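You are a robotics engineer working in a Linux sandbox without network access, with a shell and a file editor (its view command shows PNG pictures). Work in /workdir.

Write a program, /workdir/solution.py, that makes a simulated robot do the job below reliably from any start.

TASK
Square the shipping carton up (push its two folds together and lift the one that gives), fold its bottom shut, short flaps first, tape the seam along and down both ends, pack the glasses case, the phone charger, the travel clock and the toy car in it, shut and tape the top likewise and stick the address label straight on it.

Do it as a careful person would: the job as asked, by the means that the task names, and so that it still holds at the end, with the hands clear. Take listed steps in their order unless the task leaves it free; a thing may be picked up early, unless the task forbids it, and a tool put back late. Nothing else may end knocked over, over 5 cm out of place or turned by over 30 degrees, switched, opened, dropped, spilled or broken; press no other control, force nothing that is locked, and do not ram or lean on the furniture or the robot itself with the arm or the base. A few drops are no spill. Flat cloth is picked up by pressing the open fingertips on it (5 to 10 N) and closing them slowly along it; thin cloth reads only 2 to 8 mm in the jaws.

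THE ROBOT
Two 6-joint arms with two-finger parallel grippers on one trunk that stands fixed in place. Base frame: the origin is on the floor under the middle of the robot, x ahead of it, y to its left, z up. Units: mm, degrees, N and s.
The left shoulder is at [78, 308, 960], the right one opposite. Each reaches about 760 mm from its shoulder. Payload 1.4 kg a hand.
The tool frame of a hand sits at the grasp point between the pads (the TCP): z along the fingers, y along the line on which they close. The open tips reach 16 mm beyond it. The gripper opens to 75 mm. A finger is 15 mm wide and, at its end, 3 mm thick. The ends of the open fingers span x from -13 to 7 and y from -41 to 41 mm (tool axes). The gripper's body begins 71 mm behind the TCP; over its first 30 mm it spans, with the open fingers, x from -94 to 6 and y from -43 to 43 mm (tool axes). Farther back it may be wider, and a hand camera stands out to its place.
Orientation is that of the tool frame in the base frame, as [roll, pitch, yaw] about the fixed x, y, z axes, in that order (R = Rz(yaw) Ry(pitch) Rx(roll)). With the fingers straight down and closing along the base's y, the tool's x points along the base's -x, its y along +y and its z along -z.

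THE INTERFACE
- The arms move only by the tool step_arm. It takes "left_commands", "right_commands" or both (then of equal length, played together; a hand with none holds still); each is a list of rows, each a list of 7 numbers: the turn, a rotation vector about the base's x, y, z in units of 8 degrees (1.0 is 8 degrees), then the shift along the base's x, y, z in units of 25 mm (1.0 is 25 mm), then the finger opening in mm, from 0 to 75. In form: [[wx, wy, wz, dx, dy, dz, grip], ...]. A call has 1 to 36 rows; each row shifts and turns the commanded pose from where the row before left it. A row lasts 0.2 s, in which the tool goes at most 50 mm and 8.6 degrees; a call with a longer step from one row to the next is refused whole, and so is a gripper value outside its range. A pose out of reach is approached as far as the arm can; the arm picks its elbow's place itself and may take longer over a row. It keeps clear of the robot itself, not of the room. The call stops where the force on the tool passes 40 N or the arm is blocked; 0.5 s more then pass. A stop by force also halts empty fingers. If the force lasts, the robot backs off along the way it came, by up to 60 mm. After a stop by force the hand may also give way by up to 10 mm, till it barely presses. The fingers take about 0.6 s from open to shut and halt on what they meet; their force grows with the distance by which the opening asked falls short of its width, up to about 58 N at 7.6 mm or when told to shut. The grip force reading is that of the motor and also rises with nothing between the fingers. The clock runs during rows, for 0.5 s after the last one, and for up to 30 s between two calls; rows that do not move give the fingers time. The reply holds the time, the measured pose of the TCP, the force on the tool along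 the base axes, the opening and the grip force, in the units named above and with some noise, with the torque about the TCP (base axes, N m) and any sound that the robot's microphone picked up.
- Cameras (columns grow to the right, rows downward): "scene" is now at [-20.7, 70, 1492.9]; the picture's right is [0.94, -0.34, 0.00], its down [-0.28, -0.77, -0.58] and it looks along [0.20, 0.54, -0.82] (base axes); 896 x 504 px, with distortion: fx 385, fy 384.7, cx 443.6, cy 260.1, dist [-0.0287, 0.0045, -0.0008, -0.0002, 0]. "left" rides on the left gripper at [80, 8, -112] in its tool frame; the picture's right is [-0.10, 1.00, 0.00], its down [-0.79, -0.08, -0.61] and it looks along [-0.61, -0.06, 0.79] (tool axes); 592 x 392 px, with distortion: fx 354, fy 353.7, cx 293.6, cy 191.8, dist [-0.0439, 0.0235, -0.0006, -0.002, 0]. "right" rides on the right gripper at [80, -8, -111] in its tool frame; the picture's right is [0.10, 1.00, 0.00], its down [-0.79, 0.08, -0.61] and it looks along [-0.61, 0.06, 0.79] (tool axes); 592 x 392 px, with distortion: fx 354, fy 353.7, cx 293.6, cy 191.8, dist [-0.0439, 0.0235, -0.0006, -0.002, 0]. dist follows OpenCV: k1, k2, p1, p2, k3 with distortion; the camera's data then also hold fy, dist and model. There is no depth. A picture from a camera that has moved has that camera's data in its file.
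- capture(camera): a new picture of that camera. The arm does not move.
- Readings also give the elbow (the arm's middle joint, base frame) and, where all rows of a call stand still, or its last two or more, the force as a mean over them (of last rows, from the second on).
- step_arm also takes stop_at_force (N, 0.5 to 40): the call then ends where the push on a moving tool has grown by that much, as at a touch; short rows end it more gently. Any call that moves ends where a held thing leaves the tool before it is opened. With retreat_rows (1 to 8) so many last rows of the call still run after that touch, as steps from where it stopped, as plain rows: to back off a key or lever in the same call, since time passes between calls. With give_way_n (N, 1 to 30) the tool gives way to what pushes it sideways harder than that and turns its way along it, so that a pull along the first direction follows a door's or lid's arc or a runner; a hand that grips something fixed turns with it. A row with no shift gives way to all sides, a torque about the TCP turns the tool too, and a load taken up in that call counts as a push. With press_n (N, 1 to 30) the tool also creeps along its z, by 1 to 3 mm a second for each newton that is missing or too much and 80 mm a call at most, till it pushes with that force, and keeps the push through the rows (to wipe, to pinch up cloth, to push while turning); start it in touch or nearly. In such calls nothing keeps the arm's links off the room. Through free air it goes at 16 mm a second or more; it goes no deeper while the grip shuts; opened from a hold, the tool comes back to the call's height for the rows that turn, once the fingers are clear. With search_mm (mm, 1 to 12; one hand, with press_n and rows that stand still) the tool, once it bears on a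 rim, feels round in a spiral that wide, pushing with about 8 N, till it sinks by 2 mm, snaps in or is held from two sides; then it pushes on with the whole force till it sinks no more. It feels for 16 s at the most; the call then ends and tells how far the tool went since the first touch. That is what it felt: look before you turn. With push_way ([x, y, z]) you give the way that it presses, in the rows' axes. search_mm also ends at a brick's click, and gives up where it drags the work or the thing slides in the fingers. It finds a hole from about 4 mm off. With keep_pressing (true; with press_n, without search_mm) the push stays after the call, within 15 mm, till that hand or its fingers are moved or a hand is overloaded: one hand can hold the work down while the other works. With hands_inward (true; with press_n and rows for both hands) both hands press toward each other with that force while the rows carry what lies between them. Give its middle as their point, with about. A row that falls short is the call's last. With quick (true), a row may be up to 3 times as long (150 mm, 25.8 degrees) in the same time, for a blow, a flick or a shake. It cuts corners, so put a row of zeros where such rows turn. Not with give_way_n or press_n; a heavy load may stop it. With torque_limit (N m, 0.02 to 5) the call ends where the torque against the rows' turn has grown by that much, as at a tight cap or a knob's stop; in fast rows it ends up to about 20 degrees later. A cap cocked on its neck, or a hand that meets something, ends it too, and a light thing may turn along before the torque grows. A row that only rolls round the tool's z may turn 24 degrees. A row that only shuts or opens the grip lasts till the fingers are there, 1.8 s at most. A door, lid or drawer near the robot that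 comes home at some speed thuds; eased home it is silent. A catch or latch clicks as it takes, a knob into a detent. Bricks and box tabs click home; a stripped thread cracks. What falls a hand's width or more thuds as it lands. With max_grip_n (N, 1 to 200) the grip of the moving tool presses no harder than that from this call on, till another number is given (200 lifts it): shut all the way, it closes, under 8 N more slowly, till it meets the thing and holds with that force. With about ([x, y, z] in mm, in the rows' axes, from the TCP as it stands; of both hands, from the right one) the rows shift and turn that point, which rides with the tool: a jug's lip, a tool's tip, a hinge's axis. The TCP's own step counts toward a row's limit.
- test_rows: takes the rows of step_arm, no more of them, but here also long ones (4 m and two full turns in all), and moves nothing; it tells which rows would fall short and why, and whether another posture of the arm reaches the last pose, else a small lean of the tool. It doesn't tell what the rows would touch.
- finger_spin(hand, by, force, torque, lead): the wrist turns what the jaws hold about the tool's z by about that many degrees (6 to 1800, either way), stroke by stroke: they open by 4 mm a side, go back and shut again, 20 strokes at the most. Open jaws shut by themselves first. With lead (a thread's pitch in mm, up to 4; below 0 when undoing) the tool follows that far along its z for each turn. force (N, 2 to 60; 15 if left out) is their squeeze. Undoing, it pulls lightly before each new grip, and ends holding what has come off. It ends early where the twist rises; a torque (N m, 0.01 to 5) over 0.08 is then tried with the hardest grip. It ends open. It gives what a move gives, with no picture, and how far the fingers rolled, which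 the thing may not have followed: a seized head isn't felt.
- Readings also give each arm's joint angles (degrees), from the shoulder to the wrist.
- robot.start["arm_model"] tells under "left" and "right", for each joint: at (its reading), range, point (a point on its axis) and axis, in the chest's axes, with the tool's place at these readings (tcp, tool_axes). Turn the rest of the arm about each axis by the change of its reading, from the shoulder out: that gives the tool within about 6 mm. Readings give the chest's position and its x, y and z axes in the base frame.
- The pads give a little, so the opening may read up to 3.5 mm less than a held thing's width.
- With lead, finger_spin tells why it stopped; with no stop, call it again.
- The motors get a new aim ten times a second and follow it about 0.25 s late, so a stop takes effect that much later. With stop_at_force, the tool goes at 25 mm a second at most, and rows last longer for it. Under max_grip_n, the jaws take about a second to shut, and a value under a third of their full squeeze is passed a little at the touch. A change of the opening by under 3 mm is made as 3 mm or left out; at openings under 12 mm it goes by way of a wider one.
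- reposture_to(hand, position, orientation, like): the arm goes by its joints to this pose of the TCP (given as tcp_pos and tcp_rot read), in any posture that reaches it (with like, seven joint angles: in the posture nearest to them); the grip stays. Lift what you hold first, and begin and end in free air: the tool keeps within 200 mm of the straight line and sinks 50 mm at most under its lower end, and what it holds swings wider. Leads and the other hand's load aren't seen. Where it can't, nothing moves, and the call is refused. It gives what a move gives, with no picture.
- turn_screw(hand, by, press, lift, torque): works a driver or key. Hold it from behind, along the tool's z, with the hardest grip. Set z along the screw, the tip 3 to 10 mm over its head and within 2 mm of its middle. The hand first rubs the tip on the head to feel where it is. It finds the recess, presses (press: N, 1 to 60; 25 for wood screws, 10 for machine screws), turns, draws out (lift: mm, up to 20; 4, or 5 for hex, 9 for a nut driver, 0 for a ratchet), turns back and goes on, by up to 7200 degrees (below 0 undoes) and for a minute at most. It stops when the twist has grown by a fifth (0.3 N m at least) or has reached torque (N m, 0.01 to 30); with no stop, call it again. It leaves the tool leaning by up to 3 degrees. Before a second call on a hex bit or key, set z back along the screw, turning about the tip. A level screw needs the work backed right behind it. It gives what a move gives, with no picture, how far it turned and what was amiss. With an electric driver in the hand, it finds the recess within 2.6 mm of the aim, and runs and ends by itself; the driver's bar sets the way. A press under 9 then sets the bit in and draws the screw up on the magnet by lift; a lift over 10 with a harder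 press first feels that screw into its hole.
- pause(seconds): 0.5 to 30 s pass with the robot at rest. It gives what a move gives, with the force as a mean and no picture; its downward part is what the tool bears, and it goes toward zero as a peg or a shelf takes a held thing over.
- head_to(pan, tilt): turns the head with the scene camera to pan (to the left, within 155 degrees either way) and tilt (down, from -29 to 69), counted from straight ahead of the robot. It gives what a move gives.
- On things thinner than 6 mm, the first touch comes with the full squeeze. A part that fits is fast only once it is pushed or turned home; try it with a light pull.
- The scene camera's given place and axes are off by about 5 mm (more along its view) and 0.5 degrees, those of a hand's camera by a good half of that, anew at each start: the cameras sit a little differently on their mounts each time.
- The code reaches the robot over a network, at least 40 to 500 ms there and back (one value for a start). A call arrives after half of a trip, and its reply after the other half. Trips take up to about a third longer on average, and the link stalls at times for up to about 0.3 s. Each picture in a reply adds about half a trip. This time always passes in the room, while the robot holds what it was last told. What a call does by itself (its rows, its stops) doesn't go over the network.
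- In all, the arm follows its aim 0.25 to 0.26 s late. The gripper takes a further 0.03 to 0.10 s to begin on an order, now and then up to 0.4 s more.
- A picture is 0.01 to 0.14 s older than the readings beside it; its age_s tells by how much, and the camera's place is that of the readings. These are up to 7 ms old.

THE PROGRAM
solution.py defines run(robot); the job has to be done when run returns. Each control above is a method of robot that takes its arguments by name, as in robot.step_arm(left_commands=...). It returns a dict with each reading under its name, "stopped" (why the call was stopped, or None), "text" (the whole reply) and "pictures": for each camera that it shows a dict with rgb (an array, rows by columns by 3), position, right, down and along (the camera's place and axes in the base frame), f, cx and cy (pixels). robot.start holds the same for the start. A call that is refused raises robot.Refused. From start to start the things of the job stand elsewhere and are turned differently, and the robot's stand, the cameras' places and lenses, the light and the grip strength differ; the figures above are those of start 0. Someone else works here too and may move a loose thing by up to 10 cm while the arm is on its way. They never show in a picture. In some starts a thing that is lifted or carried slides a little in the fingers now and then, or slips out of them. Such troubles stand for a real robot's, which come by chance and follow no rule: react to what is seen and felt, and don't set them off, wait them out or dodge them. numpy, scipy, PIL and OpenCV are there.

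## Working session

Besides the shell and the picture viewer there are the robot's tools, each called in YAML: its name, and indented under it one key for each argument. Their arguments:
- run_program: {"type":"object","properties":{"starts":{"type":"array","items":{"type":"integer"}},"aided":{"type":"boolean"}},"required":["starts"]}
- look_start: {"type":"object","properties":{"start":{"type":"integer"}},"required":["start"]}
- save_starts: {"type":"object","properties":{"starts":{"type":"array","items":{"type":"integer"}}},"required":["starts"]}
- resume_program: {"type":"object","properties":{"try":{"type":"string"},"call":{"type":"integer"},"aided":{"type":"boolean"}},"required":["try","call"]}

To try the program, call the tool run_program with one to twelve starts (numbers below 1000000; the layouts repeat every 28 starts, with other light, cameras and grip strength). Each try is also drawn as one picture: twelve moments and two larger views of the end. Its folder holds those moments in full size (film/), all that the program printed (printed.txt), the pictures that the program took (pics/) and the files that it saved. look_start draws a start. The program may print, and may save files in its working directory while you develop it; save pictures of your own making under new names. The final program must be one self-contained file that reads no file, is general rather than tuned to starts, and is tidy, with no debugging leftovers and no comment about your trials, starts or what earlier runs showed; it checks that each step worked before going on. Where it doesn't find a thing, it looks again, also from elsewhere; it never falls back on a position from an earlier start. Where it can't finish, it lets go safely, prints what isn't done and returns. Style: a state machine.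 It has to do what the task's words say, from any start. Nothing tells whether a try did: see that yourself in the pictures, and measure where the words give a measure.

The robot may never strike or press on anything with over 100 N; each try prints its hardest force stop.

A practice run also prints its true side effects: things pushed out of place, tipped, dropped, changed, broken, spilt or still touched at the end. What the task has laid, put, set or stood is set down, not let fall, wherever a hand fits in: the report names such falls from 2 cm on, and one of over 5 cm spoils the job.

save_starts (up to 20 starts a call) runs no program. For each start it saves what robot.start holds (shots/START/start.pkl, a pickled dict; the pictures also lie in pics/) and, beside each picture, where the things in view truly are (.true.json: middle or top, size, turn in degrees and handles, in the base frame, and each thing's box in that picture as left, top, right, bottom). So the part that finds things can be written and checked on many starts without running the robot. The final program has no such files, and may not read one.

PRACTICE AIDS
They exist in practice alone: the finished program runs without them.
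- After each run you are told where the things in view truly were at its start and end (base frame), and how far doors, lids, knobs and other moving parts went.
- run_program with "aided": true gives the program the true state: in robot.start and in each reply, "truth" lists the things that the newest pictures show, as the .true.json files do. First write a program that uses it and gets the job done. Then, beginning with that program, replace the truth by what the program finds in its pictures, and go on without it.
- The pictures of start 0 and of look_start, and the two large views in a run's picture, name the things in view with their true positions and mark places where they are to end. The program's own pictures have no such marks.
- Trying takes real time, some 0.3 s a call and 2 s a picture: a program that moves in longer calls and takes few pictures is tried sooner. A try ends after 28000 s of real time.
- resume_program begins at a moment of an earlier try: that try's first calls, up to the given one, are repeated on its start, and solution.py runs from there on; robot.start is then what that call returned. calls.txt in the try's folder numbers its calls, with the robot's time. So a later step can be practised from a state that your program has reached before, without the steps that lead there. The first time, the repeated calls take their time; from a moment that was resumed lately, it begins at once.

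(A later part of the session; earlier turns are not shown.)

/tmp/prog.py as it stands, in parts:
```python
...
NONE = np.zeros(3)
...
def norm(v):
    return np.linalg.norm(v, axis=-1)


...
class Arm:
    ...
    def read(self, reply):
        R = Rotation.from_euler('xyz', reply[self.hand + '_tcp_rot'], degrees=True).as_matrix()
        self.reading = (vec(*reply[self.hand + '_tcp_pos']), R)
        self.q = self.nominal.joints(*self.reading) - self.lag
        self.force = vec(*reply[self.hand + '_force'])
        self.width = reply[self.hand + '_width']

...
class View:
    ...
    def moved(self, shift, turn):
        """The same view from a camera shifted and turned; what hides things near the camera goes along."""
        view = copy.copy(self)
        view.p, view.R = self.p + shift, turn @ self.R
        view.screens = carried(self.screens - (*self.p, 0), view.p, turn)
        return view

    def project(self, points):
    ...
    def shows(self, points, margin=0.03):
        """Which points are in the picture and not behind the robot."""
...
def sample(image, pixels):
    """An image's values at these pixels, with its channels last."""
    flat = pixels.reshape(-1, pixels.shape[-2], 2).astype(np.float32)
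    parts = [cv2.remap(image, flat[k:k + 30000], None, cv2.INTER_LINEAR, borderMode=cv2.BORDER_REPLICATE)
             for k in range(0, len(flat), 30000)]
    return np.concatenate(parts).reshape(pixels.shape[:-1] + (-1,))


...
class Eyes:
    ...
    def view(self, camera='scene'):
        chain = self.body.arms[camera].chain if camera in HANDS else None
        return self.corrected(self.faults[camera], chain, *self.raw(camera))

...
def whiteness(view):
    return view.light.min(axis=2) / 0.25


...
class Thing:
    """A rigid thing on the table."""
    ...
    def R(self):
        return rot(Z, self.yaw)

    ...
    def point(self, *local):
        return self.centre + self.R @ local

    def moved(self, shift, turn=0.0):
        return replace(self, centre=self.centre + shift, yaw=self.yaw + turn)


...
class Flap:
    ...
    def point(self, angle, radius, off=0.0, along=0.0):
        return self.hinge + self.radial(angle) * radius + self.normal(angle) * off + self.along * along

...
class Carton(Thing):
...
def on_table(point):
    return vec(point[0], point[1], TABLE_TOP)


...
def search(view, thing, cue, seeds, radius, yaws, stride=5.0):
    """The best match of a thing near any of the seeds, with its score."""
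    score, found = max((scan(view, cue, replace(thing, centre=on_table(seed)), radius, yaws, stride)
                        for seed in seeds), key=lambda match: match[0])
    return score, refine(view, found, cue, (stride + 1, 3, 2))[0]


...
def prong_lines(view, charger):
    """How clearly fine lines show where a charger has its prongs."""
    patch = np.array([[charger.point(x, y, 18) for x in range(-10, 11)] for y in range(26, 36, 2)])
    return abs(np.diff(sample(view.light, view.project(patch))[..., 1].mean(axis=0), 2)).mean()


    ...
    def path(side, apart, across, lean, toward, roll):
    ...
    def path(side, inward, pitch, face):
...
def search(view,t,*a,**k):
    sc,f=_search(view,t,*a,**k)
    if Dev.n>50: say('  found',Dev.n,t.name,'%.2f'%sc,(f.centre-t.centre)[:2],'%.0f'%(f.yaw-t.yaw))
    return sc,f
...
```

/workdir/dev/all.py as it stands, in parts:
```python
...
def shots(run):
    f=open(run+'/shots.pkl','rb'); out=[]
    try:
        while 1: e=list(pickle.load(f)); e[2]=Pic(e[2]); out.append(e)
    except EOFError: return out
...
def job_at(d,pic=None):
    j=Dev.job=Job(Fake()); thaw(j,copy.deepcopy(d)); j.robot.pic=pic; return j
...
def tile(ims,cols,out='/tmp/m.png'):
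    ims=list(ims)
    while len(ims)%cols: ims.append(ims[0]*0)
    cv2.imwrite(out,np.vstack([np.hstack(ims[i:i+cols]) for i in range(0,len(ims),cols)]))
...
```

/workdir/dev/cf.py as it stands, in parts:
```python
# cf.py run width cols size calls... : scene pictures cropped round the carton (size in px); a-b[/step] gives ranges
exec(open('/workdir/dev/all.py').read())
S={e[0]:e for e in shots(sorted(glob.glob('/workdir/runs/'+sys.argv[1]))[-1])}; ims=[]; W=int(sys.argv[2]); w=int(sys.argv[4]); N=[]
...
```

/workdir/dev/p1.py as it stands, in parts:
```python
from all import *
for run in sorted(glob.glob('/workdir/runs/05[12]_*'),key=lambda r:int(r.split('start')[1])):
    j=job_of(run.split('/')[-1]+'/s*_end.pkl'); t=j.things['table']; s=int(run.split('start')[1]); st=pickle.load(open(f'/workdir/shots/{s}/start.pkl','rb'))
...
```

```bash
cd /workdir && cat src/e_things.py
```

```text
# ---------------------------------------------------------------- the things

LENGTH, WIDTH, BOARD, FLAP, SLOT = 220.0, 150.0, 3.7, 76.0, 6.0
LONG_HINGE, SHORT_HINGE = 50.7, 46.8             # from the middle of the walls
LEAFLET_LEAN = 33.0

SHAPES = {
    'table': Blocks(upright((0, 0, -1), (1200, 820, 2))),
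    'leaflet': Blocks((rot(X, -LEAFLET_LEAN) @ Z * 148.5, rot(X, -LEAFLET_LEAN), (210, 1, 148.5))),
    'tray': Blocks(upright((0, 0, 13), (240, 200, 2))),
    'feeder': Blocks(upright((0, 10, 37), (120, 100, 74))),
    'label': Blocks(upright((0, 0, 74.5), (76, 114, 1))),
    'gun': Blocks(upright((-90, -17, 29), (125, 20, 30)),
                  *(upright((35, 8, 29), (108, 21.5, 50), yaw) for yaw in np.arange(0, 180, 22.5))),
    'case': rounded((0, 0, 22), vec(145, 54, 36), 9),
    'charger': Blocks(upright((0, 0, 31), (30, 42, 2))),
    'clock': rounded((0, 0, 32), vec(56, 28, 56), 5),
    'car': Blocks(upright((0, 0, 20), (30, 76, 16)), upright((0, 0, 34), (28, 34, 14))),
}
# What is in the arms' way, where that is more; nothing is known of the room on either side of the table.
BULK = {
    'table': Blocks(upright((-700, -200, 0), (200, 1600, 2000)), upright((700, -200, 0), (200, 1600, 2000))),
    'tray': Blocks(upright((0, 0, 7), (240, 200, 14))),
    'gun': SHAPES['gun'] + Blocks(upright((115, -30, 29), (82, 70, 58)), upright((35, -5, 29), (130, 90, 58))),
    'charger': Blocks(upright((0, 0, 18), (30, 42, 28))),
}
CUES = {'carton': brownness, 'table': colour, 'leaflet': whiteness, 'tray': colour, 'feeder': darkness,
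        'label': whiteness, 'gun': brownness, 'case': leather, 'charger': whiteness, 'clock': tealness, 'car': redness}


@dataclass
class Thing:
    """A rigid thing on the table."""
    name: str
    centre: np.ndarray
    yaw: float = 0.0

    @cached_property
    def R(self):
        return rot(Z, self.yaw)

    @property
    def blocks(self):
        return SHAPES[self.name].placed(self.centre, self.R)

    @property
    def bulk(self):
        return BULK[self.name].placed(self.centre, self.R) if self.name in BULK else self.blocks

    @property
    def place(self):
        return vec(*self.centre[:2], self.yaw)

    def at(self, place):
        return replace(self, centre=on_table(place), yaw=place[2])

    def point(self, *local):
        return self.centre + self.R @ local

    def moved(self, shift, turn=0.0):
        return replace(self, centre=self.centre + shift, yaw=self.yaw + turn)


@dataclass
class Flap:
    """The hinge of a flap: its middle, the ways along it, into the carton and up the open flap, and its length."""
    hinge: np.ndarray
    along: np.ndarray
    inward: np.ndarray
    up: np.ndarray
    length: float

    def radial(self, angle):
        return self.up * cos(angle) + self.inward * sin(angle)

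    def normal(self, angle):
        """The way that the flap's outer face looks."""
        return self.radial(angle - 90)

    def point(self, angle, radius, off=0.0, along=0.0):
        return self.hinge + self.radial(angle) * radius + self.normal(angle) * off + self.along * along

    def block(self, angle):
        return (self.point(angle, FLAP / 2), np.transpose([self.along, self.normal(angle), self.radial(angle)]),
                (self.length / 2, BOARD / 2, FLAP / 2))


@dataclass
class Carton(Thing):
    """The carton. Its centre is the spot of the table under its middle, and its x runs along its length.

    Its walls make the angle corner with each other. Its sides count from the end at +x to the left;
    upper and lower hold their flaps' angles. A lying carton's upper flaps point to its -y.
    """
    lying: bool = True
    corner: float = 2.0
    upper: tuple = (0, 0, 0, 0)
    lower: tuple = (0, 0, 0, 0)

    @cached_property
    def frame(self):
        """The middle of the walls, and axes with z toward the upper flaps."""
        if self.lying:
            return self.centre + Z * (BOARD + WIDTH / 2 * sin(self.corner)), self.R @ rot(X, 90)
        return self.centre + Z * (LONG_HINGE + (BOARD / 2 if any(self.lower) else FLAP)), self.R

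    def flap(self, side, end=1):
        middle, R = self.frame
        length, width = R[:, 0] * LENGTH, R @ heading(self.corner) * WIDTH
        out, along = ((length, width), (width, -length), (-length, -width), (-width, length))[side]
        inward, up = cross(R[:, 2], unit(along)), R[:, 2] * end
        hinge = middle + out / 2 - inward * BOARD / 2 + up * (LONG_HINGE if side % 2 else SHORT_HINGE)
        return Flap(hinge, unit(along), inward, up, norm(along) - SLOT)

    @cached_property
    def blocks(self):
        blocks = []
        for side in range(4):
            upper, lower = self.flap(side), self.flap(side, -1)
            blocks += [upper.block(self.upper[side]), lower.block(self.lower[side]),
                       ((upper.hinge + lower.hinge) / 2, np.transpose([upper.along, upper.inward, upper.up]),
                        ((upper.length + SLOT) / 2, BOARD / 2, norm(upper.hinge - lower.hinge) / 2))]
        return Blocks(*blocks)

    @property
    def slack(self):
        """Whether the walls are up, but free to swing out of square."""
        return self.corner > 10 and not any(self.lower) and max(self.upper) < 60

    def with_flap(self, side, angle):
        return replace(self, upper=(*self.upper[:side], angle, *self.upper[side + 1:]))

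    def opened(self, corner):
        """The lying carton with its walls swung up, and its lowest wall where it was."""
        return replace(self, corner=corner).moved(self.R[:, 0] * WIDTH / 2 * (cos(corner) - cos(self.corner)))

    def end_for_end(self):
        """The same standing carton, with its sides counted from the other end."""
        upper, lower = (angles[2:] + angles[:2] for angles in (self.upper, self.lower))
        return replace(self, yaw=self.yaw + (180 if self.yaw < -50 else -180), upper=upper, lower=lower)

    def tipped(self):
        """The carton after a quarter turn that takes its top to its +y."""
        if self.lying:
            return replace(self, lying=False)
        upper, lower = (tuple(angles[side] for side in (0, 3, 2, 1)) for angles in (self.lower, self.upper))
        return replace(self, lying=True, upper=upper, lower=lower, corner=180 - self.corner)

    def on_way(self, goal, share, lift):
        """The carton in the hands, part of the way to a goal; to one a quarter turn on, it rolls over an edge."""
        middle = self.frame[0] + (goal.frame[0] - self.frame[0]) * share
        turn = rot(Z, (goal.yaw - self.yaw) * share)
        held = replace(self, corner=self.corner + (goal.corner - self.corner) * share)
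        if goal.lying != self.lying:
            first, last = self.frame[0] - self.centre, goal.frame[0] - goal.centre
            edge, last_edge = self.centre + self.R[:, 1] * last[2], goal.centre - goal.R[:, 1] * first[2]
            turn = turn @ rot(self.R[:, 0], -90 * share)
            middle = edge + (last_edge - edge) * min(1, 2 * share) + turn @ (self.frame[0] - edge)
        held.frame = (middle + Z * lift, turn @ self.frame[1])
        return held


def on_table(point):
    return vec(point[0], point[1], TABLE_TOP)


def inside_edge(table, points):
    """How far some points all stay inside the table's front edge."""
    return SHAPES['table'].half[0, 1] + dot(points - table.centre, table.R[:, 1]).min()


def refine(view, thing, cue, reaches=(5, 3, 2), covers=Blocks()):
    """A thing's exact place, from a near guess, and the share of its outline that shows there."""
    def placed(changes):
        return thing.moved(vec(*changes[:2], 0), changes[2])

    spacing = max(3.0, thing.blocks.half.max() / 30)
    changes, shares = fit_edges(lambda changes: [(view, placed(changes).blocks)], [cue], vec(15, 15, 8),
                                reaches, spacing, covers)
    return placed(changes), shares[0]


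def search(view, thing, cue, seeds, radius, yaws, stride=5.0):
    """The best match of a thing near any of the seeds, with its score."""
    score, found = max((scan(view, cue, replace(thing, centre=on_table(seed)), radius, yaws, stride)
                        for seed in seeds), key=lambda match: match[0])
    return score, refine(view, found, cue, (stride + 1, 3, 2))[0]


def match_carton(view, guess, radius, turn):
    """The carton's place and shape near a guess, and the share of its outline that shows there."""
    cue = cardboard(view)
    sprung = [10 < angle < 89.5 for angle in guess.upper]

    def fitted(carton, flaps, reaches):
        def changed(by):
            shaped = replace(carton, corner=carton.corner + by[3], upper=tuple(carton.upper + by[4:8]))
            return shaped.moved(vec(*by[:2], 0), by[2])

        def model(by):
            bent = changed(by)
            frame, bent = bent.frame, replace(bent, lower=tuple(carton.lower + by[8:]))
            bent.frame = frame
            return [(view, bent.blocks)]

        on_flaps = not carton.lying and not any(carton.lower)
        spread = vec(15, 15, 8, 10 * carton.slack, *flaps * vec(*sprung), *[flaps * on_flaps] * 4) + 0.001
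        changes, shares = fit_edges(model, [cue], spread, reaches)
        return changed(changes), shares[0]

    corners = [corner for corner in range(18, 125, 14) if abs(corner - guess.corner) < 2.5 * turn]
    yaws = guess.yaw + np.arange(-turn, turn + 1, 6)
    matches = sorted((scan(view, cue, replace(guess, corner=corner), radius, yaws, 9)
                      for corner in (corners if guess.slack else [guess.corner])), key=lambda match: -match[0])
    carton = max((fitted(match, 0, (8, 5, 3)) for _, match in matches[:3]), key=lambda fit: fit[1])[0]
    for side in (3, 1, 0, 2):
        if sprung[side]:
            carton = max((carton.with_flap(side, angle) for angle in range(-6, 90, 4)),
                         key=lambda other: evidence(view, cue, other.blocks) - abs(other.upper[side] - guess.upper[side]) / 8)
    return fitted(carton, 3, (4, 3, 2))


def survey(view):
    """All things on the table as one view shows them, each with the score of its match."""
    found = {}

    def find(thing, seeds, radius, yaws, stride):
        found[thing.name] = search(view, thing, CUES[thing.name](view), seeds, radius, yaws, stride)
        return found[thing.name][1]

    carton = find(Carton('carton', NONE), blobs(view, brownness(view), 750, 300), 48, range(0, 180, 4), 8)
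    find(Thing('gun', NONE), blobs(view, redness(view), 790, 110, 3), 56, range(0, 360, 8), 8)
    clock = find(Thing('clock', NONE), blobs(view, tealness(view), 780, 50, 3), 15, range(0, 180, 8), 3)
    case = find(Thing('case', NONE), [clock.centre], 160, range(0, 180, 6), 5)
    find(Thing('car', NONE), [clock.centre], 160, range(0, 180, 8), 4)
    tray = find(Thing('tray', NONE), [(clock.centre + case.centre) / 2], 45, range(0, 180, 2), 3)
    find(Thing('charger', NONE), [tray.centre], 110, range(0, 180, 10), 4)
    print_closed = cv2.morphologyEx(whiteness(view), cv2.MORPH_CLOSE, np.ones((5, 5)))
    label = find(Thing('label', NONE), blobs(view, print_closed, 815, 80, 12), 20, range(0, 180, 5), 4)
    find(Thing('feeder', NONE), [label.centre], 36, [label.yaw, label.yaw - 180], 4)
    leaflet = find(Thing('leaflet', NONE), [carton.centre + X * 200], 320, range(-150, -30, 3), 8)
    find(Thing('table', NONE), [leaflet.centre], 120, leaflet.yaw + np.arange(-15, 15), 6)
    found['carton'] = found['carton'][0], min((carton, carton.moved(NONE, -180)), key=lambda c: slot_light(view, c))
    return found


def slot_light(view, carton):
    """How light a view is where a flat carton has its two dark slots."""
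    slots = [carton.flap(1, end).point(0, radius, BOARD / 2, LENGTH / 2 + aside)
             for end in (1, -1) for radius in range(10, 70, 5) for aside in range(-6, 7)]
    return sample(whiteness(view), view.project(np.array(slots))).reshape(-1, 13).min(axis=1).mean()


def tape_shows(view, points, across):
    """At which points the card has the tape's deeper colour, against the card on either side."""
    patches = points[:, None] + across * vec(-44, -38, 38, 44, -12, -6, 6, 12)[:, None]
    tints = sample(brownness(view), view.project(patches))[..., 0]
    return np.median(tints[:, 4:], axis=1) - np.median(tints[:, :4], axis=1) > 0.4


def handle_end(view):
    """How far the gun's handle stands up in the jaws, in degrees, by where the hand's camera shows its corner."""
    crimson = cv2.GaussianBlur(view.light @ vec(1, -2, 1), (0, 0), 3) > 0.5
    _, parts, sizes, _ = cv2.connectedComponentsWithStats(crimson.astype(np.uint8))
    if sizes[1:, cv2.CC_STAT_AREA].max(initial=0) < 4000:
        raise Setback('the tape gun is not in the hand')
    rows, columns = np.nonzero(parts == 1 + sizes[1:, cv2.CC_STAT_AREA].argmax())
    return rows[np.argsort(2 * columns - rows)[:200]].mean() / (0.059 * view.K[1, 1])


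def prong_lines(view, charger):
    """How clearly fine lines show where a charger has its prongs."""
    patch = np.array([[charger.point(x, y, 18) for x in range(-10, 11)] for y in range(26, 36, 2)])
    return abs(np.diff(sample(view.light, view.project(patch))[..., 1].mean(axis=0), 2)).mean()
```

```bash
cd /workdir && cat src/d_sight.py; cat dev/all.py
```

```text
# ---------------------------------------------------------------- sight

class View:
    """A picture, its camera's place, and the parts of the robot that hide some of it."""

    def __init__(self, picture, screens):
        self.light = np.log(cv2.GaussianBlur(np.asarray(picture['rgb'], np.float32), (0, 0), 0.7) + 8)
        self.p = vec(*picture['position'])
        self.R = axes(vec(*picture['along']), vec(*picture['right']))
        self.K = np.array([[picture['f'], 0, picture['cx']], [0, picture.get('fy', picture['f']), picture['cy']],
                           [0, 0, 1]], float)
        self.distortion = vec(*picture.get('dist', [0] * 5))
        self.screens = screens[(screens[:, :3] - self.p) @ self.R[:, 2] > 40 + screens[:, 3]]

    def moved(self, shift, turn):
        """The same view from a camera shifted and turned; what hides things near the camera goes along."""
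        view = copy.copy(self)
        view.p, view.R = self.p + shift, turn @ self.R
        view.screens = carried(self.screens - (*self.p, 0), view.p, turn)
        return view

    def project(self, points):
        local = (points - self.p) @ self.R
        depth = np.maximum(local[..., 2], 1)
        x, y = local[..., 0] / depth, local[..., 1] / depth
        square = np.minimum(x * x + y * y, 3)
        k1, k2, p1, p2, k3 = self.distortion
        scale = 1 + square * (k1 + square * (k2 + square * k3)) + 2 * np.clip(p1 * y + p2 * x, -0.1, 0.1)
        return np.stack([self.K[0, 0] * (x * scale + p2 * square) + self.K[0, 2],
                         self.K[1, 1] * (y * scale + p1 * square) + self.K[1, 2]], axis=-1)

    def shows(self, points, margin=0.03):
        """Which points are in the picture and not behind the robot."""
        pixels, distance = self.project(points), norm(points - self.p)
        centres = self.screens[:, :3] - self.p
        along = np.clip(unit(points - self.p) @ centres.T, 0, distance[..., None])
        aside = dot(centres, centres) - 2 * along * (unit(points - self.p) @ centres.T) + along ** 2
        hidden = (aside < (self.screens[:, 3] + margin * norm(centres)) ** 2).any(axis=-1)
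        return ~hidden & (pixels > 3).all(axis=-1) & (pixels < vec(*self.light.shape[1::-1]) - 4).all(axis=-1)

    def hidden(self):
        """A mask of the pixels that the robot may hide."""
        mask = np.zeros(self.light.shape[:2], np.uint8)
        for *centre, radius in self.screens:
            ring = axes(centre - self.p, Y)[:, :2] @ [cos(np.arange(0, 360, 30)), sin(np.arange(0, 360, 30))]
            cv2.fillPoly(mask, [self.project(centre + ring.T * (radius + 0.025 * norm(centre - self.p))).astype(np.int32)], 1)
        return mask > 0


def sample(image, pixels):
    """An image's values at these pixels, with its channels last."""
    flat = pixels.reshape(-1, pixels.shape[-2], 2).astype(np.float32)
    parts = [cv2.remap(image, flat[k:k + 30000], None, cv2.INTER_LINEAR, borderMode=cv2.BORDER_REPLICATE)
             for k in range(0, len(flat), 30000)]
    return np.concatenate(parts).reshape(pixels.shape[:-1] + (-1,))


def contrast(inside, outside):
    """With one channel, how much higher the inside is; with more, how much it differs."""
    step = inside - outside
    return step[..., 0] if step.shape[-1] == 1 else norm(step)


class Outline:
    """Points on those edges of some blocks that a view shows against something farther off."""

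    def __init__(self, view, blocks, spacing, covers=Blocks()):
        index, local, along = blocks.edge_points(spacing)
        points = blocks.world(index, local)
        rays, distance = unit(points - view.p), norm(points - view.p)
        aside = unit(cross(rays, blocks.world(index, local + along) - points))
        one, other = (blocks.depths(view.p, unit(rays + sign * aside / distance[:, None])) - distance
                      for sign in (0.3, -0.3))
        keep = (np.minimum(one, other) > -4) & (np.minimum(one, other) < 12) & (np.maximum(one, other) > 25)
        keep &= covers.depths(view.p, rays) > distance - 2
        self.index, self.local, self.along = index[keep], local[keep], along[keep]
        self.outward = (aside * np.sign(one - other)[:, None])[keep]

    def points(self, blocks):
        return blocks.world(self.index, self.local)

    def normals(self, view, blocks):
        """The way out of the outline at each point, in the picture."""
        pixels = view.project(self.points(blocks))
        normals = unit(view.project(blocks.world(self.index, self.local + self.along)) - pixels)[:, ::-1] * (1, -1)
        return normals * np.sign(dot(view.project(self.points(blocks) + self.outward) - pixels, normals))[:, None]


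def find_edges(cue, pixels, normals, reach):
    """How far along each normal the clearest edge of the cue lies, and how clear it is."""
    steps = np.arange(-reach - 1.5, reach + 1.6, 0.5)
    profile = sample(cue, pixels[:, None] + normals[:, None] * steps[:, None])
    strength = contrast(profile[:, :-4], profile[:, 4:])
    steps = steps[2:-2]
    best = np.clip((strength * (1 - 0.5 * (steps / (reach + 1)) ** 2)).argmax(axis=1), 1, len(steps) - 2)
    before, peak, after = (strength[np.arange(len(best)), best + k] for k in (-1, 0, 1))
    between = np.clip(0.5 * (before - after) / np.minimum(before - 2 * peak + after, -1e-6), -1, 1)
    return steps[best] + 0.5 * between, peak


def fit_edges(model, cues, spread, reaches, spacing=6.0, covers=Blocks()):
    """The changes to a model that lay its outlines on the cues' edges, and each view's share of points that fit.

    model(changes) gives a view and some blocks for each cue; spread is how large each change may well be.
    """
    changes = np.zeros(len(spread))
    for reach in reaches:
        scene = model(changes)
        outlines = [Outline(view, blocks, spacing, covers) for view, blocks in scene]
        found = []
        for (view, blocks), outline, cue in zip(scene, outlines, cues):
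            points, normals = outline.points(blocks), outline.normals(view, blocks)
            found.append((normals, view.shows(points), *find_edges(cue, view.project(points), normals, reach)))
        normals, shown, offsets, strength = map(np.concatenate, zip(*found))
        places = [dot(normals, np.concatenate([view.project(outline.points(blocks))
                                               for (view, blocks), outline in zip(model(changes + nudge), outlines)]))
                  for nudge in np.vstack([0 * spread, np.diag(0.01 * spread)])]
        slopes = (places[1:] - places[0]).T / (0.01 * spread)
        step, noise = np.zeros(len(spread)), max(0.6, reach / 4)
        for _ in range(6):
            weights = shown * np.clip(2 * strength - 0.6, 0, 1) / (noise ** 2 + (offsets - slopes @ step) ** 2)
            step = np.linalg.solve((slopes.T * weights) @ slopes + np.diag(spread ** -2.0),
                                   (slopes.T * weights) @ offsets - changes / spread ** 2)
        changes = changes + step
    return changes, [(shown & (abs(offsets) < 1.5) & (strength > 0.4)).sum() / max(shown.sum(), 0.25 * len(shown))
                     for _, shown, offsets, strength in found]


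def scan(view, cue, thing, radius, yaws, stride=5.0):
    """The place within a radius, and the yaw among those given, at which a thing's outline shows best."""
    ticks = np.arange(-(radius // stride), radius // stride + 1) * stride
    shifts = np.stack(np.meshgrid(ticks, ticks, [0]), axis=-1).reshape(-1, 1, 3)
    open_view = 1 - view.hidden().astype(np.float32)
    best = (-np.inf, thing)
    for yaw in yaws:
        turned = thing.moved(NONE, yaw - thing.yaw)
        blocks = turned.blocks
        outline = Outline(view, blocks, max(7.0, blocks.half.max() / 8))
        points = outline.points(blocks)
        aside = outline.normals(view, blocks) * (1.2 + 0.6 * stride * view.K[0, 0] / norm(thing.centre - view.p))
        pixels = view.project(points + shifts)
        clear = np.clip(contrast(sample(cue, pixels - aside), sample(cue, pixels + aside)), -0.5, 1.3)
        seen = sample(open_view, pixels)[..., 0]
        scores = dot(np.tanh(clear), seen) / np.maximum(seen.sum(axis=1), 0.75 * len(points))
        if scores.max() > best[0]:
            best = (scores.max(), turned.moved(shifts[scores.argmax(), 0]))
    return best


def evidence(view, cue, blocks):
    """The length of outline that shows where these blocks have it, less the length that does not.

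    Edges that lie on each other in the picture count once.
    """
    outline = Outline(view, blocks, 8.0)
    points = outline.points(blocks)
    pixels = view.project(points)
    strength = find_edges(cue, pixels, outline.normals(view, blocks), 1.5)[1]
    crowding = np.exp(-(norm(pixels - pixels[:, None]) / 6) ** 2).sum(axis=1)
    return 16 * dot((np.tanh(strength) - 0.55) / crowding, view.shows(points))


def blobs(view, cue, height, size, count=4):
    """The places at some height over the table where the cue stands out most over a patch of this size."""
    grid = np.stack(np.meshgrid(np.arange(-100, 1000, 5.0), np.arange(-900, 900, 5.0), [height]), axis=-1)[:, :, 0]
    pixels = view.project(grid)
    inside = (pixels > 0).all(axis=-1) & (pixels < view.light.shape[1::-1]).all(axis=-1)
    plan = sample(cue, pixels)[..., 0]
    plan = (cv2.GaussianBlur(plan, (0, 0), size / 20) - cv2.GaussianBlur(plan, (0, 0), size / 9)) * inside
    peaks = plan * (plan == cv2.dilate(plan, np.ones((9, 9))))
    return grid.reshape(-1, 3)[np.argsort(-peaks, axis=None)[:count]]


class Eyes:
    """The three cameras, with the faults of their mounts."""

    def __init__(self, robot, body):
        self.robot, self.body = robot, body
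        self.faults = {camera: np.zeros(6) for camera in ('scene', *HANDS)}
        self.calibrated = False

    def raw(self, camera):
        """A view placed as the robot reads it, with the posture of the arm that carries the camera."""
        picture = self.robot.capture(camera=camera)['pictures'][camera]
        arms = self.body.arms
        screens = [arm.nominal.balls(arm.q, arm.width) if hand == camera else arm.balls(arm.q)
                   for hand, arm in arms.items()]
        view = View(picture, np.vstack(screens))
        return (view, arms[camera].reading, arms[camera].q) if camera in arms else (view,)

    @staticmethod
    def corrected(faults, chain, view, reading=None, q=None):
        """A raw view, placed where its camera truly was."""
        shift, turn = NONE, np.eye(3)
        if reading:
            p, R = chain.pose(q)
            turn = R @ reading[1].T
            shift = p + turn @ (view.p - reading[0]) - view.p
        view = view.moved(shift, turn)
        view.p, view.R = view.p + view.R @ faults[:3], view.R @ from_rotvec(faults[3:])
        return view

    def view(self, camera='scene'):
        chain = self.body.arms[camera].chain if camera in HANDS else None
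        return self.corrected(self.faults[camera], chain, *self.raw(camera))

    def calibrate(self, shots, thing):
        """Find the faults of arms and cameras from raw views of one thing; tell where it is and how each view fits."""
        arm_spread = [1, 0.4, 0.4, 1.3, 1.8, 2.2, 4, 3, 3, 0.6, 0.5, 2.5, 2.5, 3, 0.25, 0.25, 0.2]
        spread = vec(*arm_spread, *arm_spread, 5, 5, 8, 0.5, 0.5, 0.5, 15, 15, 3)

        def unpack(changes):
            chains = {hand: Chain(hand, changes[k:k + 11]) for hand, k in zip(HANDS, (0, 17))}
            faults = {'left': changes[11:17], 'right': changes[28:34], 'scene': changes[34:40]}
            return chains, faults, thing.moved(vec(*changes[40:42], 0), changes[42])

        def model(changes):
            chains, faults, placed = unpack(changes)
            blocks = placed.blocks
            return [(self.corrected(faults[camera], chains.get(camera), *shot), blocks) for camera, shot in shots]

        cues = [brownness(shot[0]) for _, shot in shots]
        changes, shares = fit_edges(model, cues, spread, (50, 35, 20, 10, 5, 3, 3), spacing=8)
        chains, self.faults, placed = unpack(changes)
        for hand, arm in self.body.arms.items():
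            q = arm.joints(arm.aim)
            arm.chain = chains[hand]
            arm.aim = arm.posture(q)
        self.calibrated = True
        return placed, shares


# Cues: images in which a thing stands out from its surroundings by about 1.

def brownness(view):
    return (view.light[..., 0] - view.light[..., 2]) / 0.3


def red_tint(view):
    tint = view.light[..., 0] - view.light[..., 1]
    return tint - np.median(tint)


def redness(view):
    return np.clip(red_tint(view) - 0.25, 0, 0.5) / 0.35


def leather(view):
    tint = cv2.GaussianBlur(red_tint(view), (0, 0), 1)
    near_red = cv2.dilate((tint > 0.6).astype(np.float32), np.ones((7, 7)))
    return np.clip(tint, 0, 0.3) / 0.2 * (1 - near_red)


def tealness(view):
    return np.clip(-red_tint(view), 0, 0.5) / 0.3


def whiteness(view):
    return view.light.min(axis=2) / 0.25


def darkness(view):
    return -view.light[..., 0] / 0.6


def colour(view):
    return view.light / 0.25


def cardboard(view):
    return np.dstack([1.4 * brownness(view), view.light[..., 1] / 0.4])
# the program's sources in one namespace
import glob,sys,pickle,json,time
open('/tmp/prog.py','w').write('\n\n'.join(open(f).read() for f in sorted(glob.glob('/workdir/src/*.py')))+'\nSTOP=FILM=[];RESUME=None;TRUTH=0\n'+open('/workdir/dev/hooks.py').read())
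exec(compile(open('/tmp/prog.py').read(),'/tmp/prog.py','exec')); Dev.log=sys.stdout
class Pic(dict):
    def __getitem__(s,k): v=dict.__getitem__(s,k); return cv2.imdecode(v,1) if k=='rgb' and v.ndim<3 else v
def shots(run):
    f=open(run+'/shots.pkl','rb'); out=[]
    try:
        while 1: e=list(pickle.load(f)); e[2]=Pic(e[2]); out.append(e)
    except EOFError: return out
class Fake:
    class Refused(Exception): pass
    start=pickle.load(open('/workdir/shots/27/start.pkl','rb'))
    def capture(s,camera): return {'pictures':{camera:s.pic}}
def job_at(d,pic=None):
    j=Dev.job=Job(Fake()); thaw(j,copy.deepcopy(d)); j.robot.pic=pic; return j
def job_of(pattern): return job_at(pickle.load(open(sorted(glob.glob('/workdir/runs/'+pattern))[-1],'rb'))[2])
np.set_printoptions(precision=1,suppress=True,linewidth=200)
def draw(im,view,blocks,col=(0,255,0),k=1,sp=4):
    o=Outline(view,blocks,sp); P=o.points(blocks)
    for (x,y),s in zip((view.project(P)+.5)*k-.5,view.shows(P)):
        if abs(x)<1e4 and abs(y)<1e4: cv2.circle(im,(round(x),round(y)),0,col if s else (255,0,255),-1)
def big(rgb,k=1): return cv2.resize(np.ascontiguousarray(rgb[...,::-1]),None,fx=k,fy=k,interpolation=cv2.INTER_CUBIC)
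def tile(ims,cols,out='/tmp/m.png'):
    ims=list(ims)
    while len(ims)%cols: ims.append(ims[0]*0)
    cv2.imwrite(out,np.vstack([np.hstack(ims[i:i+cols]) for i in range(0,len(ims),cols)]))
TRUE={'tray':'lost property tray','feeder':'label feeder','label':'address label','gun':'red tape gun','case':'glasses case','charger':'phone charger','clock':'travel clock','car':'toy car'}

def layouts(pat='05[12]_*'):
    for run in sorted(glob.glob('/workdir/runs/'+pat),key=lambda r:int(r.split('start')[1])):
        s=int(run.split('start')[1]); f='/workdir/runs/layout%02d.pkl'%s
        if not os.path.exists(f):
            S=shots(run); j=job_at(S[-1][3]); T={t['name']:t for e in S[::-1] for t in e[4]}
            for n,t in TRUE.items():
                if t in T: j.things[n]=Thing(n,on_table(T[t]['centre']),T[t]['yaw'])
            pickle.dump({n:(t.centre,t.yaw) for n,t in j.things.items()},open(f,'wb'))
    for f in sorted(glob.glob('/workdir/runs/layout*.pkl')):
        j=Dev.job=Job(Fake()); j.things={n:(Carton if n=='carton' else Thing)(n,*t) for n,t in pickle.load(open(f,'rb')).items()}
        for a in j.body.arms.values(): a.q=PARKED.copy(); a.forget()
        yield int(f[-6:-4]),j
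def brief(ch): return ' '.join('%s %.0f/%.0f %s'%(h[0],c.room,c.merit,c.numbers.round().astype(int)) for h,c in ch.items())
def where(c): return '(%.0f %.0f %.0f)'%(*c.centre[:2],c.yaw)
def why(j,ch,ob):
    out=[]
    for h,c in ch.items():
        arm=j.body.arms[h]; L=[]
        for k,a in enumerate(c.aims):
            q=arm.joints(a); b=arm.balls(q,a.grip,c.ways.load)
            for n,v in (('lo',(q-Q_LOW)*(3,3,.9,3,3,3)),('hi',(Q_HIGH-q)*3),('near',a.near.gaps(b[:len(LEEWAY)])+LEEWAY),('tab',TABLE.gaps(b[:len(LEEWAY)])+LEEWAY),('ob',ob.gaps(b)+5*(b[:,3]<18)))+((('arm',gaps_between(b,ch[OTHER[h]].balls[k])-6),) if len(ch)>1 else ()):
                L.append((v.min(),n,v.argmin(),k))
        L.sort(); seen=[]
        for v,n,i,k in L:
            if n not in [s[1] for s in seen] and v<25 and len(seen)<3: seen.append((v,n,i,k))
        out.append('%s%s '%(h[0],c.numbers.round().astype(int))+' '.join('%.0f:%s%d@%d'%s for s in seen))
    return ' | '.join(out)
def mock_at(n,state): return job_at(pickle.load(open('/tmp/mock_%d_%s.pkl'%(n,state),'rb')))
def topview(j,*extra,k=.4,arms=None):
    im=np.full((int(1100*k),int(1500*k),3),255,np.uint8); P=lambda p:(int((750-p[1])*k),int((1000-p[0])*k))
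    def box(B,col):
        for b in B.balls(6): cv2.circle(im,P(b),0,col,-1)
    box(TRUNK,(0,0,0))
    for n,t in j.things.items(): box(t.blocks if n=='table' else t.bulk,(0,100,200) if n=='carton' else (120,120,120))
    for c in extra: box(c.blocks,(0,170,0))
    for B in arms or []:
        for b in B: cv2.circle(im,P(b),max(1,int(b[3]*k)),(255,0,0),1)
    return im
```

```bash
cd /workdir && cat dev/hooks.py | head -120; ls dev/*.py | tr '\n' ' '; df -h /workdir | tail -1
```

```text
# appended to the sources in development builds: logging, saving and resuming
import pickle,time,traceback,os
np.set_printoptions(precision=1,suppress=True,linewidth=220)
class Dev: truth=None; log=None; n=0; t=0; T={}; job=None; shots=None; tn={}
def say(*a):
    if Dev.log is None: Dev.log=open('log.txt','w')
    print(*[('%.1f'%x if isinstance(x,float) else x) for x in a],file=Dev.log,flush=True)
class Spy:
    def __init__(s,robot): s.r=robot; s.start=robot.start; s.Refused=robot.Refused
    def __getattr__(s,name):
        def call(**k):
            Dev.n+=1; r=getattr(s.r,name)(**k); Dev.t=r.get('time_s',Dev.t); Dev.truth=r.get('truth')
            for t in r.get('truth') or []: n=t['name'].replace('shipping carton','C'); Dev.T[n]=t; Dev.tn[n]=Dev.n
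            odd=[l[:260] for l in r['text'].split('\n') if l and not l.startswith(('taken','stops so far','time_s','chest','head p','left joints allow','right joints allow')+tuple(h+'_'+k for h in HANDS for k in ('tcp','force:','wrist','width','gripper_f','joint','elbow','mean')))]
            if odd: say('  >>',Dev.n,*odd)
            if name=='capture':
                Dev.shots=Dev.shots or open('shots.pkl','wb'); c=k['camera']
                pickle.dump((Dev.n,c,dict(r['pictures'][c],rgb=cv2.imencode('.png',np.asarray(r['pictures'][c]['rgb'],np.uint8))[1]),freeze(),r.get('truth'),[f.name for f in traceback.extract_stack()[-9:-2]],Dev.state),Dev.shots); Dev.shots.flush()
            return r
        return call
def freeze():
    j=Dev.job; return dict(arms=j.body.arms,eyes={k:v for k,v in j.eyes.__dict__.items() if k not in('robot','body')},job={k:v for k,v in j.__dict__.items() if k not in('robot','body','eyes')})
def thaw(j,d):
    for h in HANDS: j.body.arms[h].__dict__.update(d['arms'][h].__dict__)
    j.eyes.__dict__.update(d['eyes']); j.__dict__.update(d['job'])
def truth():
    T={n:t for n,t in Dev.T.items() if Dev.tn[n]==Dev.n}
    return ' '.join('%s=%.0f'%(''.join('k' if w=='back' else w[0] for w in n.split()[1:]),t['now']) for n,t in sorted(T.items()) if 'now' in t and abs(t['now'])>2.5 and abs(t['now']-90.5)>1.5 and n not in('C back wall','C left wall'))+(' C=%d,%d,%d/%d/%d'%(*T['C']['centre'],T['C']['yaw'],T['C']['tilt']) if 'C' in T else '')+''.join(' %s=%s'%(n,{k:v for k,v in t.items() if k not in('name','box','handles')}) for n,t in T.items() if 'tape' in n and 'gun' not in n)+gun_error(T)+''.join(' %s=%d,%d,%d/%d/%d'%(n.split()[1],*t['centre'],t['yaw'],t['tilt']) for n,t in T.items() if n in('glasses case','phone charger','travel clock','toy car','address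 label') and Dev.state in('pack','stick_label','smooth_label') and moved(n,t))
def moved(n,t,last={}):
    m=norm(last.get(n,NONE)-t['centre'])>1; last[n]=vec(*t['centre']); return m
def gun_error(T):
    a=Dev.job.body.left; t=T.get('red tape gun')
    if not t or a.load.weight<3: return ''
    h=a.here(-GUN_HOLD@GUN_AXES); return ' G%s'%((t['centre']-h.point-(h.R@GUN_AXES.T)[:,2]*29)).round()
_move=Body.move
def move(self,left=None,right=None,**k):
    st=[f.name for f in traceback.extract_stack()[-7:-1] if f.name!='move']; P=[[p] if isinstance(p,Aim) else list(p or []) for p in (left,right)]; left,right=P
    if max(map(len,P))>1 and 'follow' not in st and any(n in st for n in FILM):
        for i in range(max(map(len,P))):
            r=move(self,*[p and p[min(i,len(p)-1)] for p in P],**k)
            if r: break
        return r
    r=_move(self,left,right,**k)
    if 'follow' not in st and 'settle' not in st:
        say('%d %s'%(Dev.n,[n for n in st if n not in('go','reach')][-1][:4]),*['%s %d,%d,%d p%.0f w%.0f'%(a.hand[0],*a.miss().round(),norm(a.aim.push),a.width) for a,p in zip(self.arms.values(),(left,right)) if p],truth())
        if FILM and any(n in st for n in FILM): [self.robot.capture(camera=c) for c in ('scene','right','left') if c=='scene' or c in FILM]
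    return r
Body.move=move
_corr=Arm.correct; _settle=Body.settle
def corr(a): Dev.sl.append('%s%.1f'%(a.hand[0],norm(a.miss()))); _corr(a)
def settle(b,*h,**k):
    Dev.sl=[]; _settle(b,*h,**k); print(Dev.n,Dev.state,*Dev.sl,'=',*['%.1f'%norm(b.arms[x].miss()) for x in h],file=open('settle.txt','a'))
Arm.correct=corr; Body.settle=settle; Dev.state=''
def tell(c): return '(%.0f %.0f %.1f) %s c%.0f %s'%(*c.centre[:2],c.yaw,'LS'[not c.lying],c.corner,np.round(c.upper).astype(int))
_match=match_carton
def match_carton(view,g,*a):
    c,sh=_match(view,g,*a); e=''
    if Dev.tn.get('C')==Dev.n: k=1 if any(c.lower) else 3; e='err %s %.1f'%(((c.flap(k).hinge+c.flap(k,-1).hinge)/2-Dev.T['C']['centre']).round(),c.yaw-Dev.T['C']['yaw'])
    say('  seen',Dev.n,tell(g),'->',tell(c),'%.2f'%sh,e,truth().split(' C=')[0]); return c,sh
_search=search
def search(view,t,*a,**k):
    sc,f=_search(view,t,*a,**k)
    if Dev.n>50: say('  found',Dev.n,t.name,'%.2f'%sc,(f.centre-t.centre)[:2],'%.0f'%(f.yaw-t.yaw))
    return sc,f
_he=handle_end
def handle_end(v): r=_he(v); say('  handle',float(r)); return r
_ts=tape_shows
def tape_shows(*a): r=_ts(*a); say('  tape',''.join('.#'[int(x)] for x in r)); return r
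def brief(ch): return ' '.join('%s %.0f/%.0f %s'%(h[0],c.room,c.merit,c.numbers.round().astype(int)) for h,c in ch.items())
def spy(cls,name,show):
    f=getattr(cls,name)
    def g(*a,**k): r=f(*a,**k); say('  '+name,show(r)); return r
    setattr(cls,name,g)
spy(Job,'plan',brief); spy(Body,'feel',lambda r:[round(float(v.sum()),1) for v in r.values()])
Aim.brace=NONE
def register():
    import sys,types
    m=sys.modules.setdefault('prog',types.ModuleType('prog'))
    for c in (Chain,Arm,Aim,Load,Thing,Carton,Blocks,View,Flap): c.__module__='prog'; setattr(m,c.__name__,c)
register()
def run(robot):
    robot=Spy(robot)
    if 'left_tcp_pos' not in robot.start: robot.start=robot.pause(seconds=0.5)
    job=Dev.job=Job(robot); state=job.look_round
    if RESUME:
        off=lambda s:sum(norm(s[2]['arms'][h].reading[0]-job.body.arms[h].reading[0]) for h in HANDS)
        n,name,d=st=min((pickle.load(open(f,'rb')) for f in RESUME),key=off); say('resumed',n,name,float(off(st))); [a.__dict__.update(adrift=True) for a in job.body.arms.values()]; thaw(job,d); Dev.n+=n; exec(SET); state=getattr(job,FIRST or name,None) or job.next_state()
    fails=0
    while state and state.__name__ not in STOP:
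        Dev.state=state.__name__; pickle.dump((Dev.n,state.__name__,freeze()),open('s%04d_%s.pkl'%(Dev.n,state.__name__),'wb')); say('==',state.__name__,Dev.n,'t',Dev.t,'cpu',time.process_time())
        try: state(); fails*=state==job.recover; state=job.next_state()
        except Exception as e:
            say(traceback.format_exc()[-700:] if not isinstance(e,Setback) else 'SETBACK %s %s'%(e,[f.name for f in traceback.extract_tb(e.__traceback__)][1:])); print(Dev.n,state.__name__,str(e)[:50]); fails+=1; job.setbacks+=1; state=job.recover
            if fails>=STRICT or not isinstance(e,Setback): return
    name=state.__name__ if state else 'end'; pickle.dump((Dev.n,name,freeze()),open('s%04d_%s.pkl'%(Dev.n,name),'wb')); say('== stop',name,Dev.n,Dev.t)
    try: 'extra' in globals() and extra(job)
    except Exception as e: say(traceback.format_exc()[-700:]); print('extra failed',e)
dev/all.py dev/build.py dev/cam.py dev/cf.py dev/crop.py dev/e18.py dev/e22.py dev/e23.py dev/e31.py dev/e33.py dev/e36.py dev/e39.py dev/e40.py dev/e42.py dev/e48.py dev/ed.py dev/film.py dev/gunlib.py dev/hooks.py dev/k1.py dev/k10.py dev/k2.py dev/k3.py dev/k4.py dev/k5.py dev/k6.py dev/k7.py dev/k8.py dev/k9.py dev/kin.py dev/mock.py dev/mock_eyes.py dev/mont.py dev/motion.py dev/p1.py dev/p2.py dev/p3.py dev/p4.py dev/p5.py dev/pics.py dev/pk.py dev/plane.py dev/pr3.py dev/pr4.py dev/probe081.py dev/probe_fit.py dev/probe_make.py dev/probe_make2.py dev/probe_make3.py dev/seen.py dev/shape.py dev/sq.py dev/state.py dev/surv.py dev/surv2.py dev/surv3.py dev/surv4.py dev/t1.py dev/t2.py dev/t3.py dev/v1.py dev/v2.py dev/v3.py dev/vk.py dev/x1.py dev/x_data.py dev/xlib.py dev/ylib.py /dev/vda        252G  5.6G   76G   7% /
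```

```bash
cd /workdir && cat > dev/ch1.py <<'E'
exec(open('/workdir/dev/all.py').read())
ims=[];data=[]
for run in sorted(glob.glob('/workdir/runs/05[12]_*')+glob.glob('/workdir/runs/069*')+glob.glob('/workdir/runs/07[49]_*')):
    if not os.path.exists(run+'/shots.pkl'): continue
    S=shots(run); got=0
    for e in S:
        if e[1]!='right': continue
        T={t['name']:t for t in e[4] or []}
        if 'phone charger' not in T: continue
        t=T['phone charger']
        try: j=job_at(e[3],e[2]); v=j.eyes.view('right')
        except Exception as x: continue
        if not j.eyes.faults['right'].any(): continue
        c=Thing('charger',on_table(t['centre']),t['yaw'])
        if norm(v.p-c.centre)>420 or not v.shows(c.point(0,0,20)[None])[0]: continue
        s,f=search(v,c,whiteness(v),[c.centre],21,c.yaw+np.arange(-12,13,6),3)
        if s<.5: continue
        G=np.stack(np.meshgrid(np.arange(-35,35,.5),np.arange(55,-55,-.5),[20]),-1)[:,:,0]
        im=sample(np.ascontiguousarray(e[2]['rgb'][...,::-1]),v.project(f.centre+G@f.R.T))
        cv2.putText(im,run[14:17]+'_'+run.split('start')[1],(2,10),0,.35,(0,255,0))
        ims.append(im); data.append((run,e[0],v,f)); print(run[14:],e[0],'%.2f'%s,((f.centre-c.centre)@c.R)[:2],round(norm(v.p-c.centre)),'%.3f %.3f'%(prong_lines(v,f),prong_lines(v,f.moved(NONE,180))))
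        break
pickle.dump([(r,n) for r,n,v,f in data],open('/tmp/ch.pkl','wb'))
tile(ims,10)
E
python3 dev/ch1.py 2>&1 | tail -30
```

```text
051_start13 38 0.86 [ 3.4 -9.2] 312 0.081 0.004
051_start27 38 0.86 [ 0.7 -4.2] 366 0.101 0.005
052_start1 50 0.86 [ 10.4 -16.2] 309 0.050 0.012
052_start10 50 0.66 [  7.5 -12.4] 328 0.049 0.025
052_start11 50 0.65 [ 0.1 -5.7] 266 0.048 0.015
052_start12 50 0.80 [ -1.7 -10.9] 335 0.045 0.021
052_start2 50 0.84 [  9.3 -10.9] 306 0.031 0.003
052_start3 50 0.86 [ -1. -10.] 322 0.058 0.002
052_start6 50 0.70 [  5.9 -14.2] 326 0.042 0.002
052_start7 50 0.86 [ -4.5 -20.8] 332 0.080 0.004
052_start8 50 0.85 [-3.9 -9. ] 324 0.065 0.007
052_start9 50 0.83 [ 6.5 -8.4] 322 0.047 0.002
069_start27 482 0.85 [ 2.3 -1.6] 252 0.124 0.008
079_start29 306 0.86 [ 12.9 -17.5] 264 0.107 0.005
079_start30 360 0.86 [ 1.9 -9.2] 257 0.071 0.003
079_start35 385 0.86 [ -8.1 -19.1] 261 0.092 0.004
079_start38 374 0.86 [  3.3 -14.9] 260 0.041 0.008
079_start39 396 0.86 [ 2.2 -8.3] 259 0.060 0.007
```

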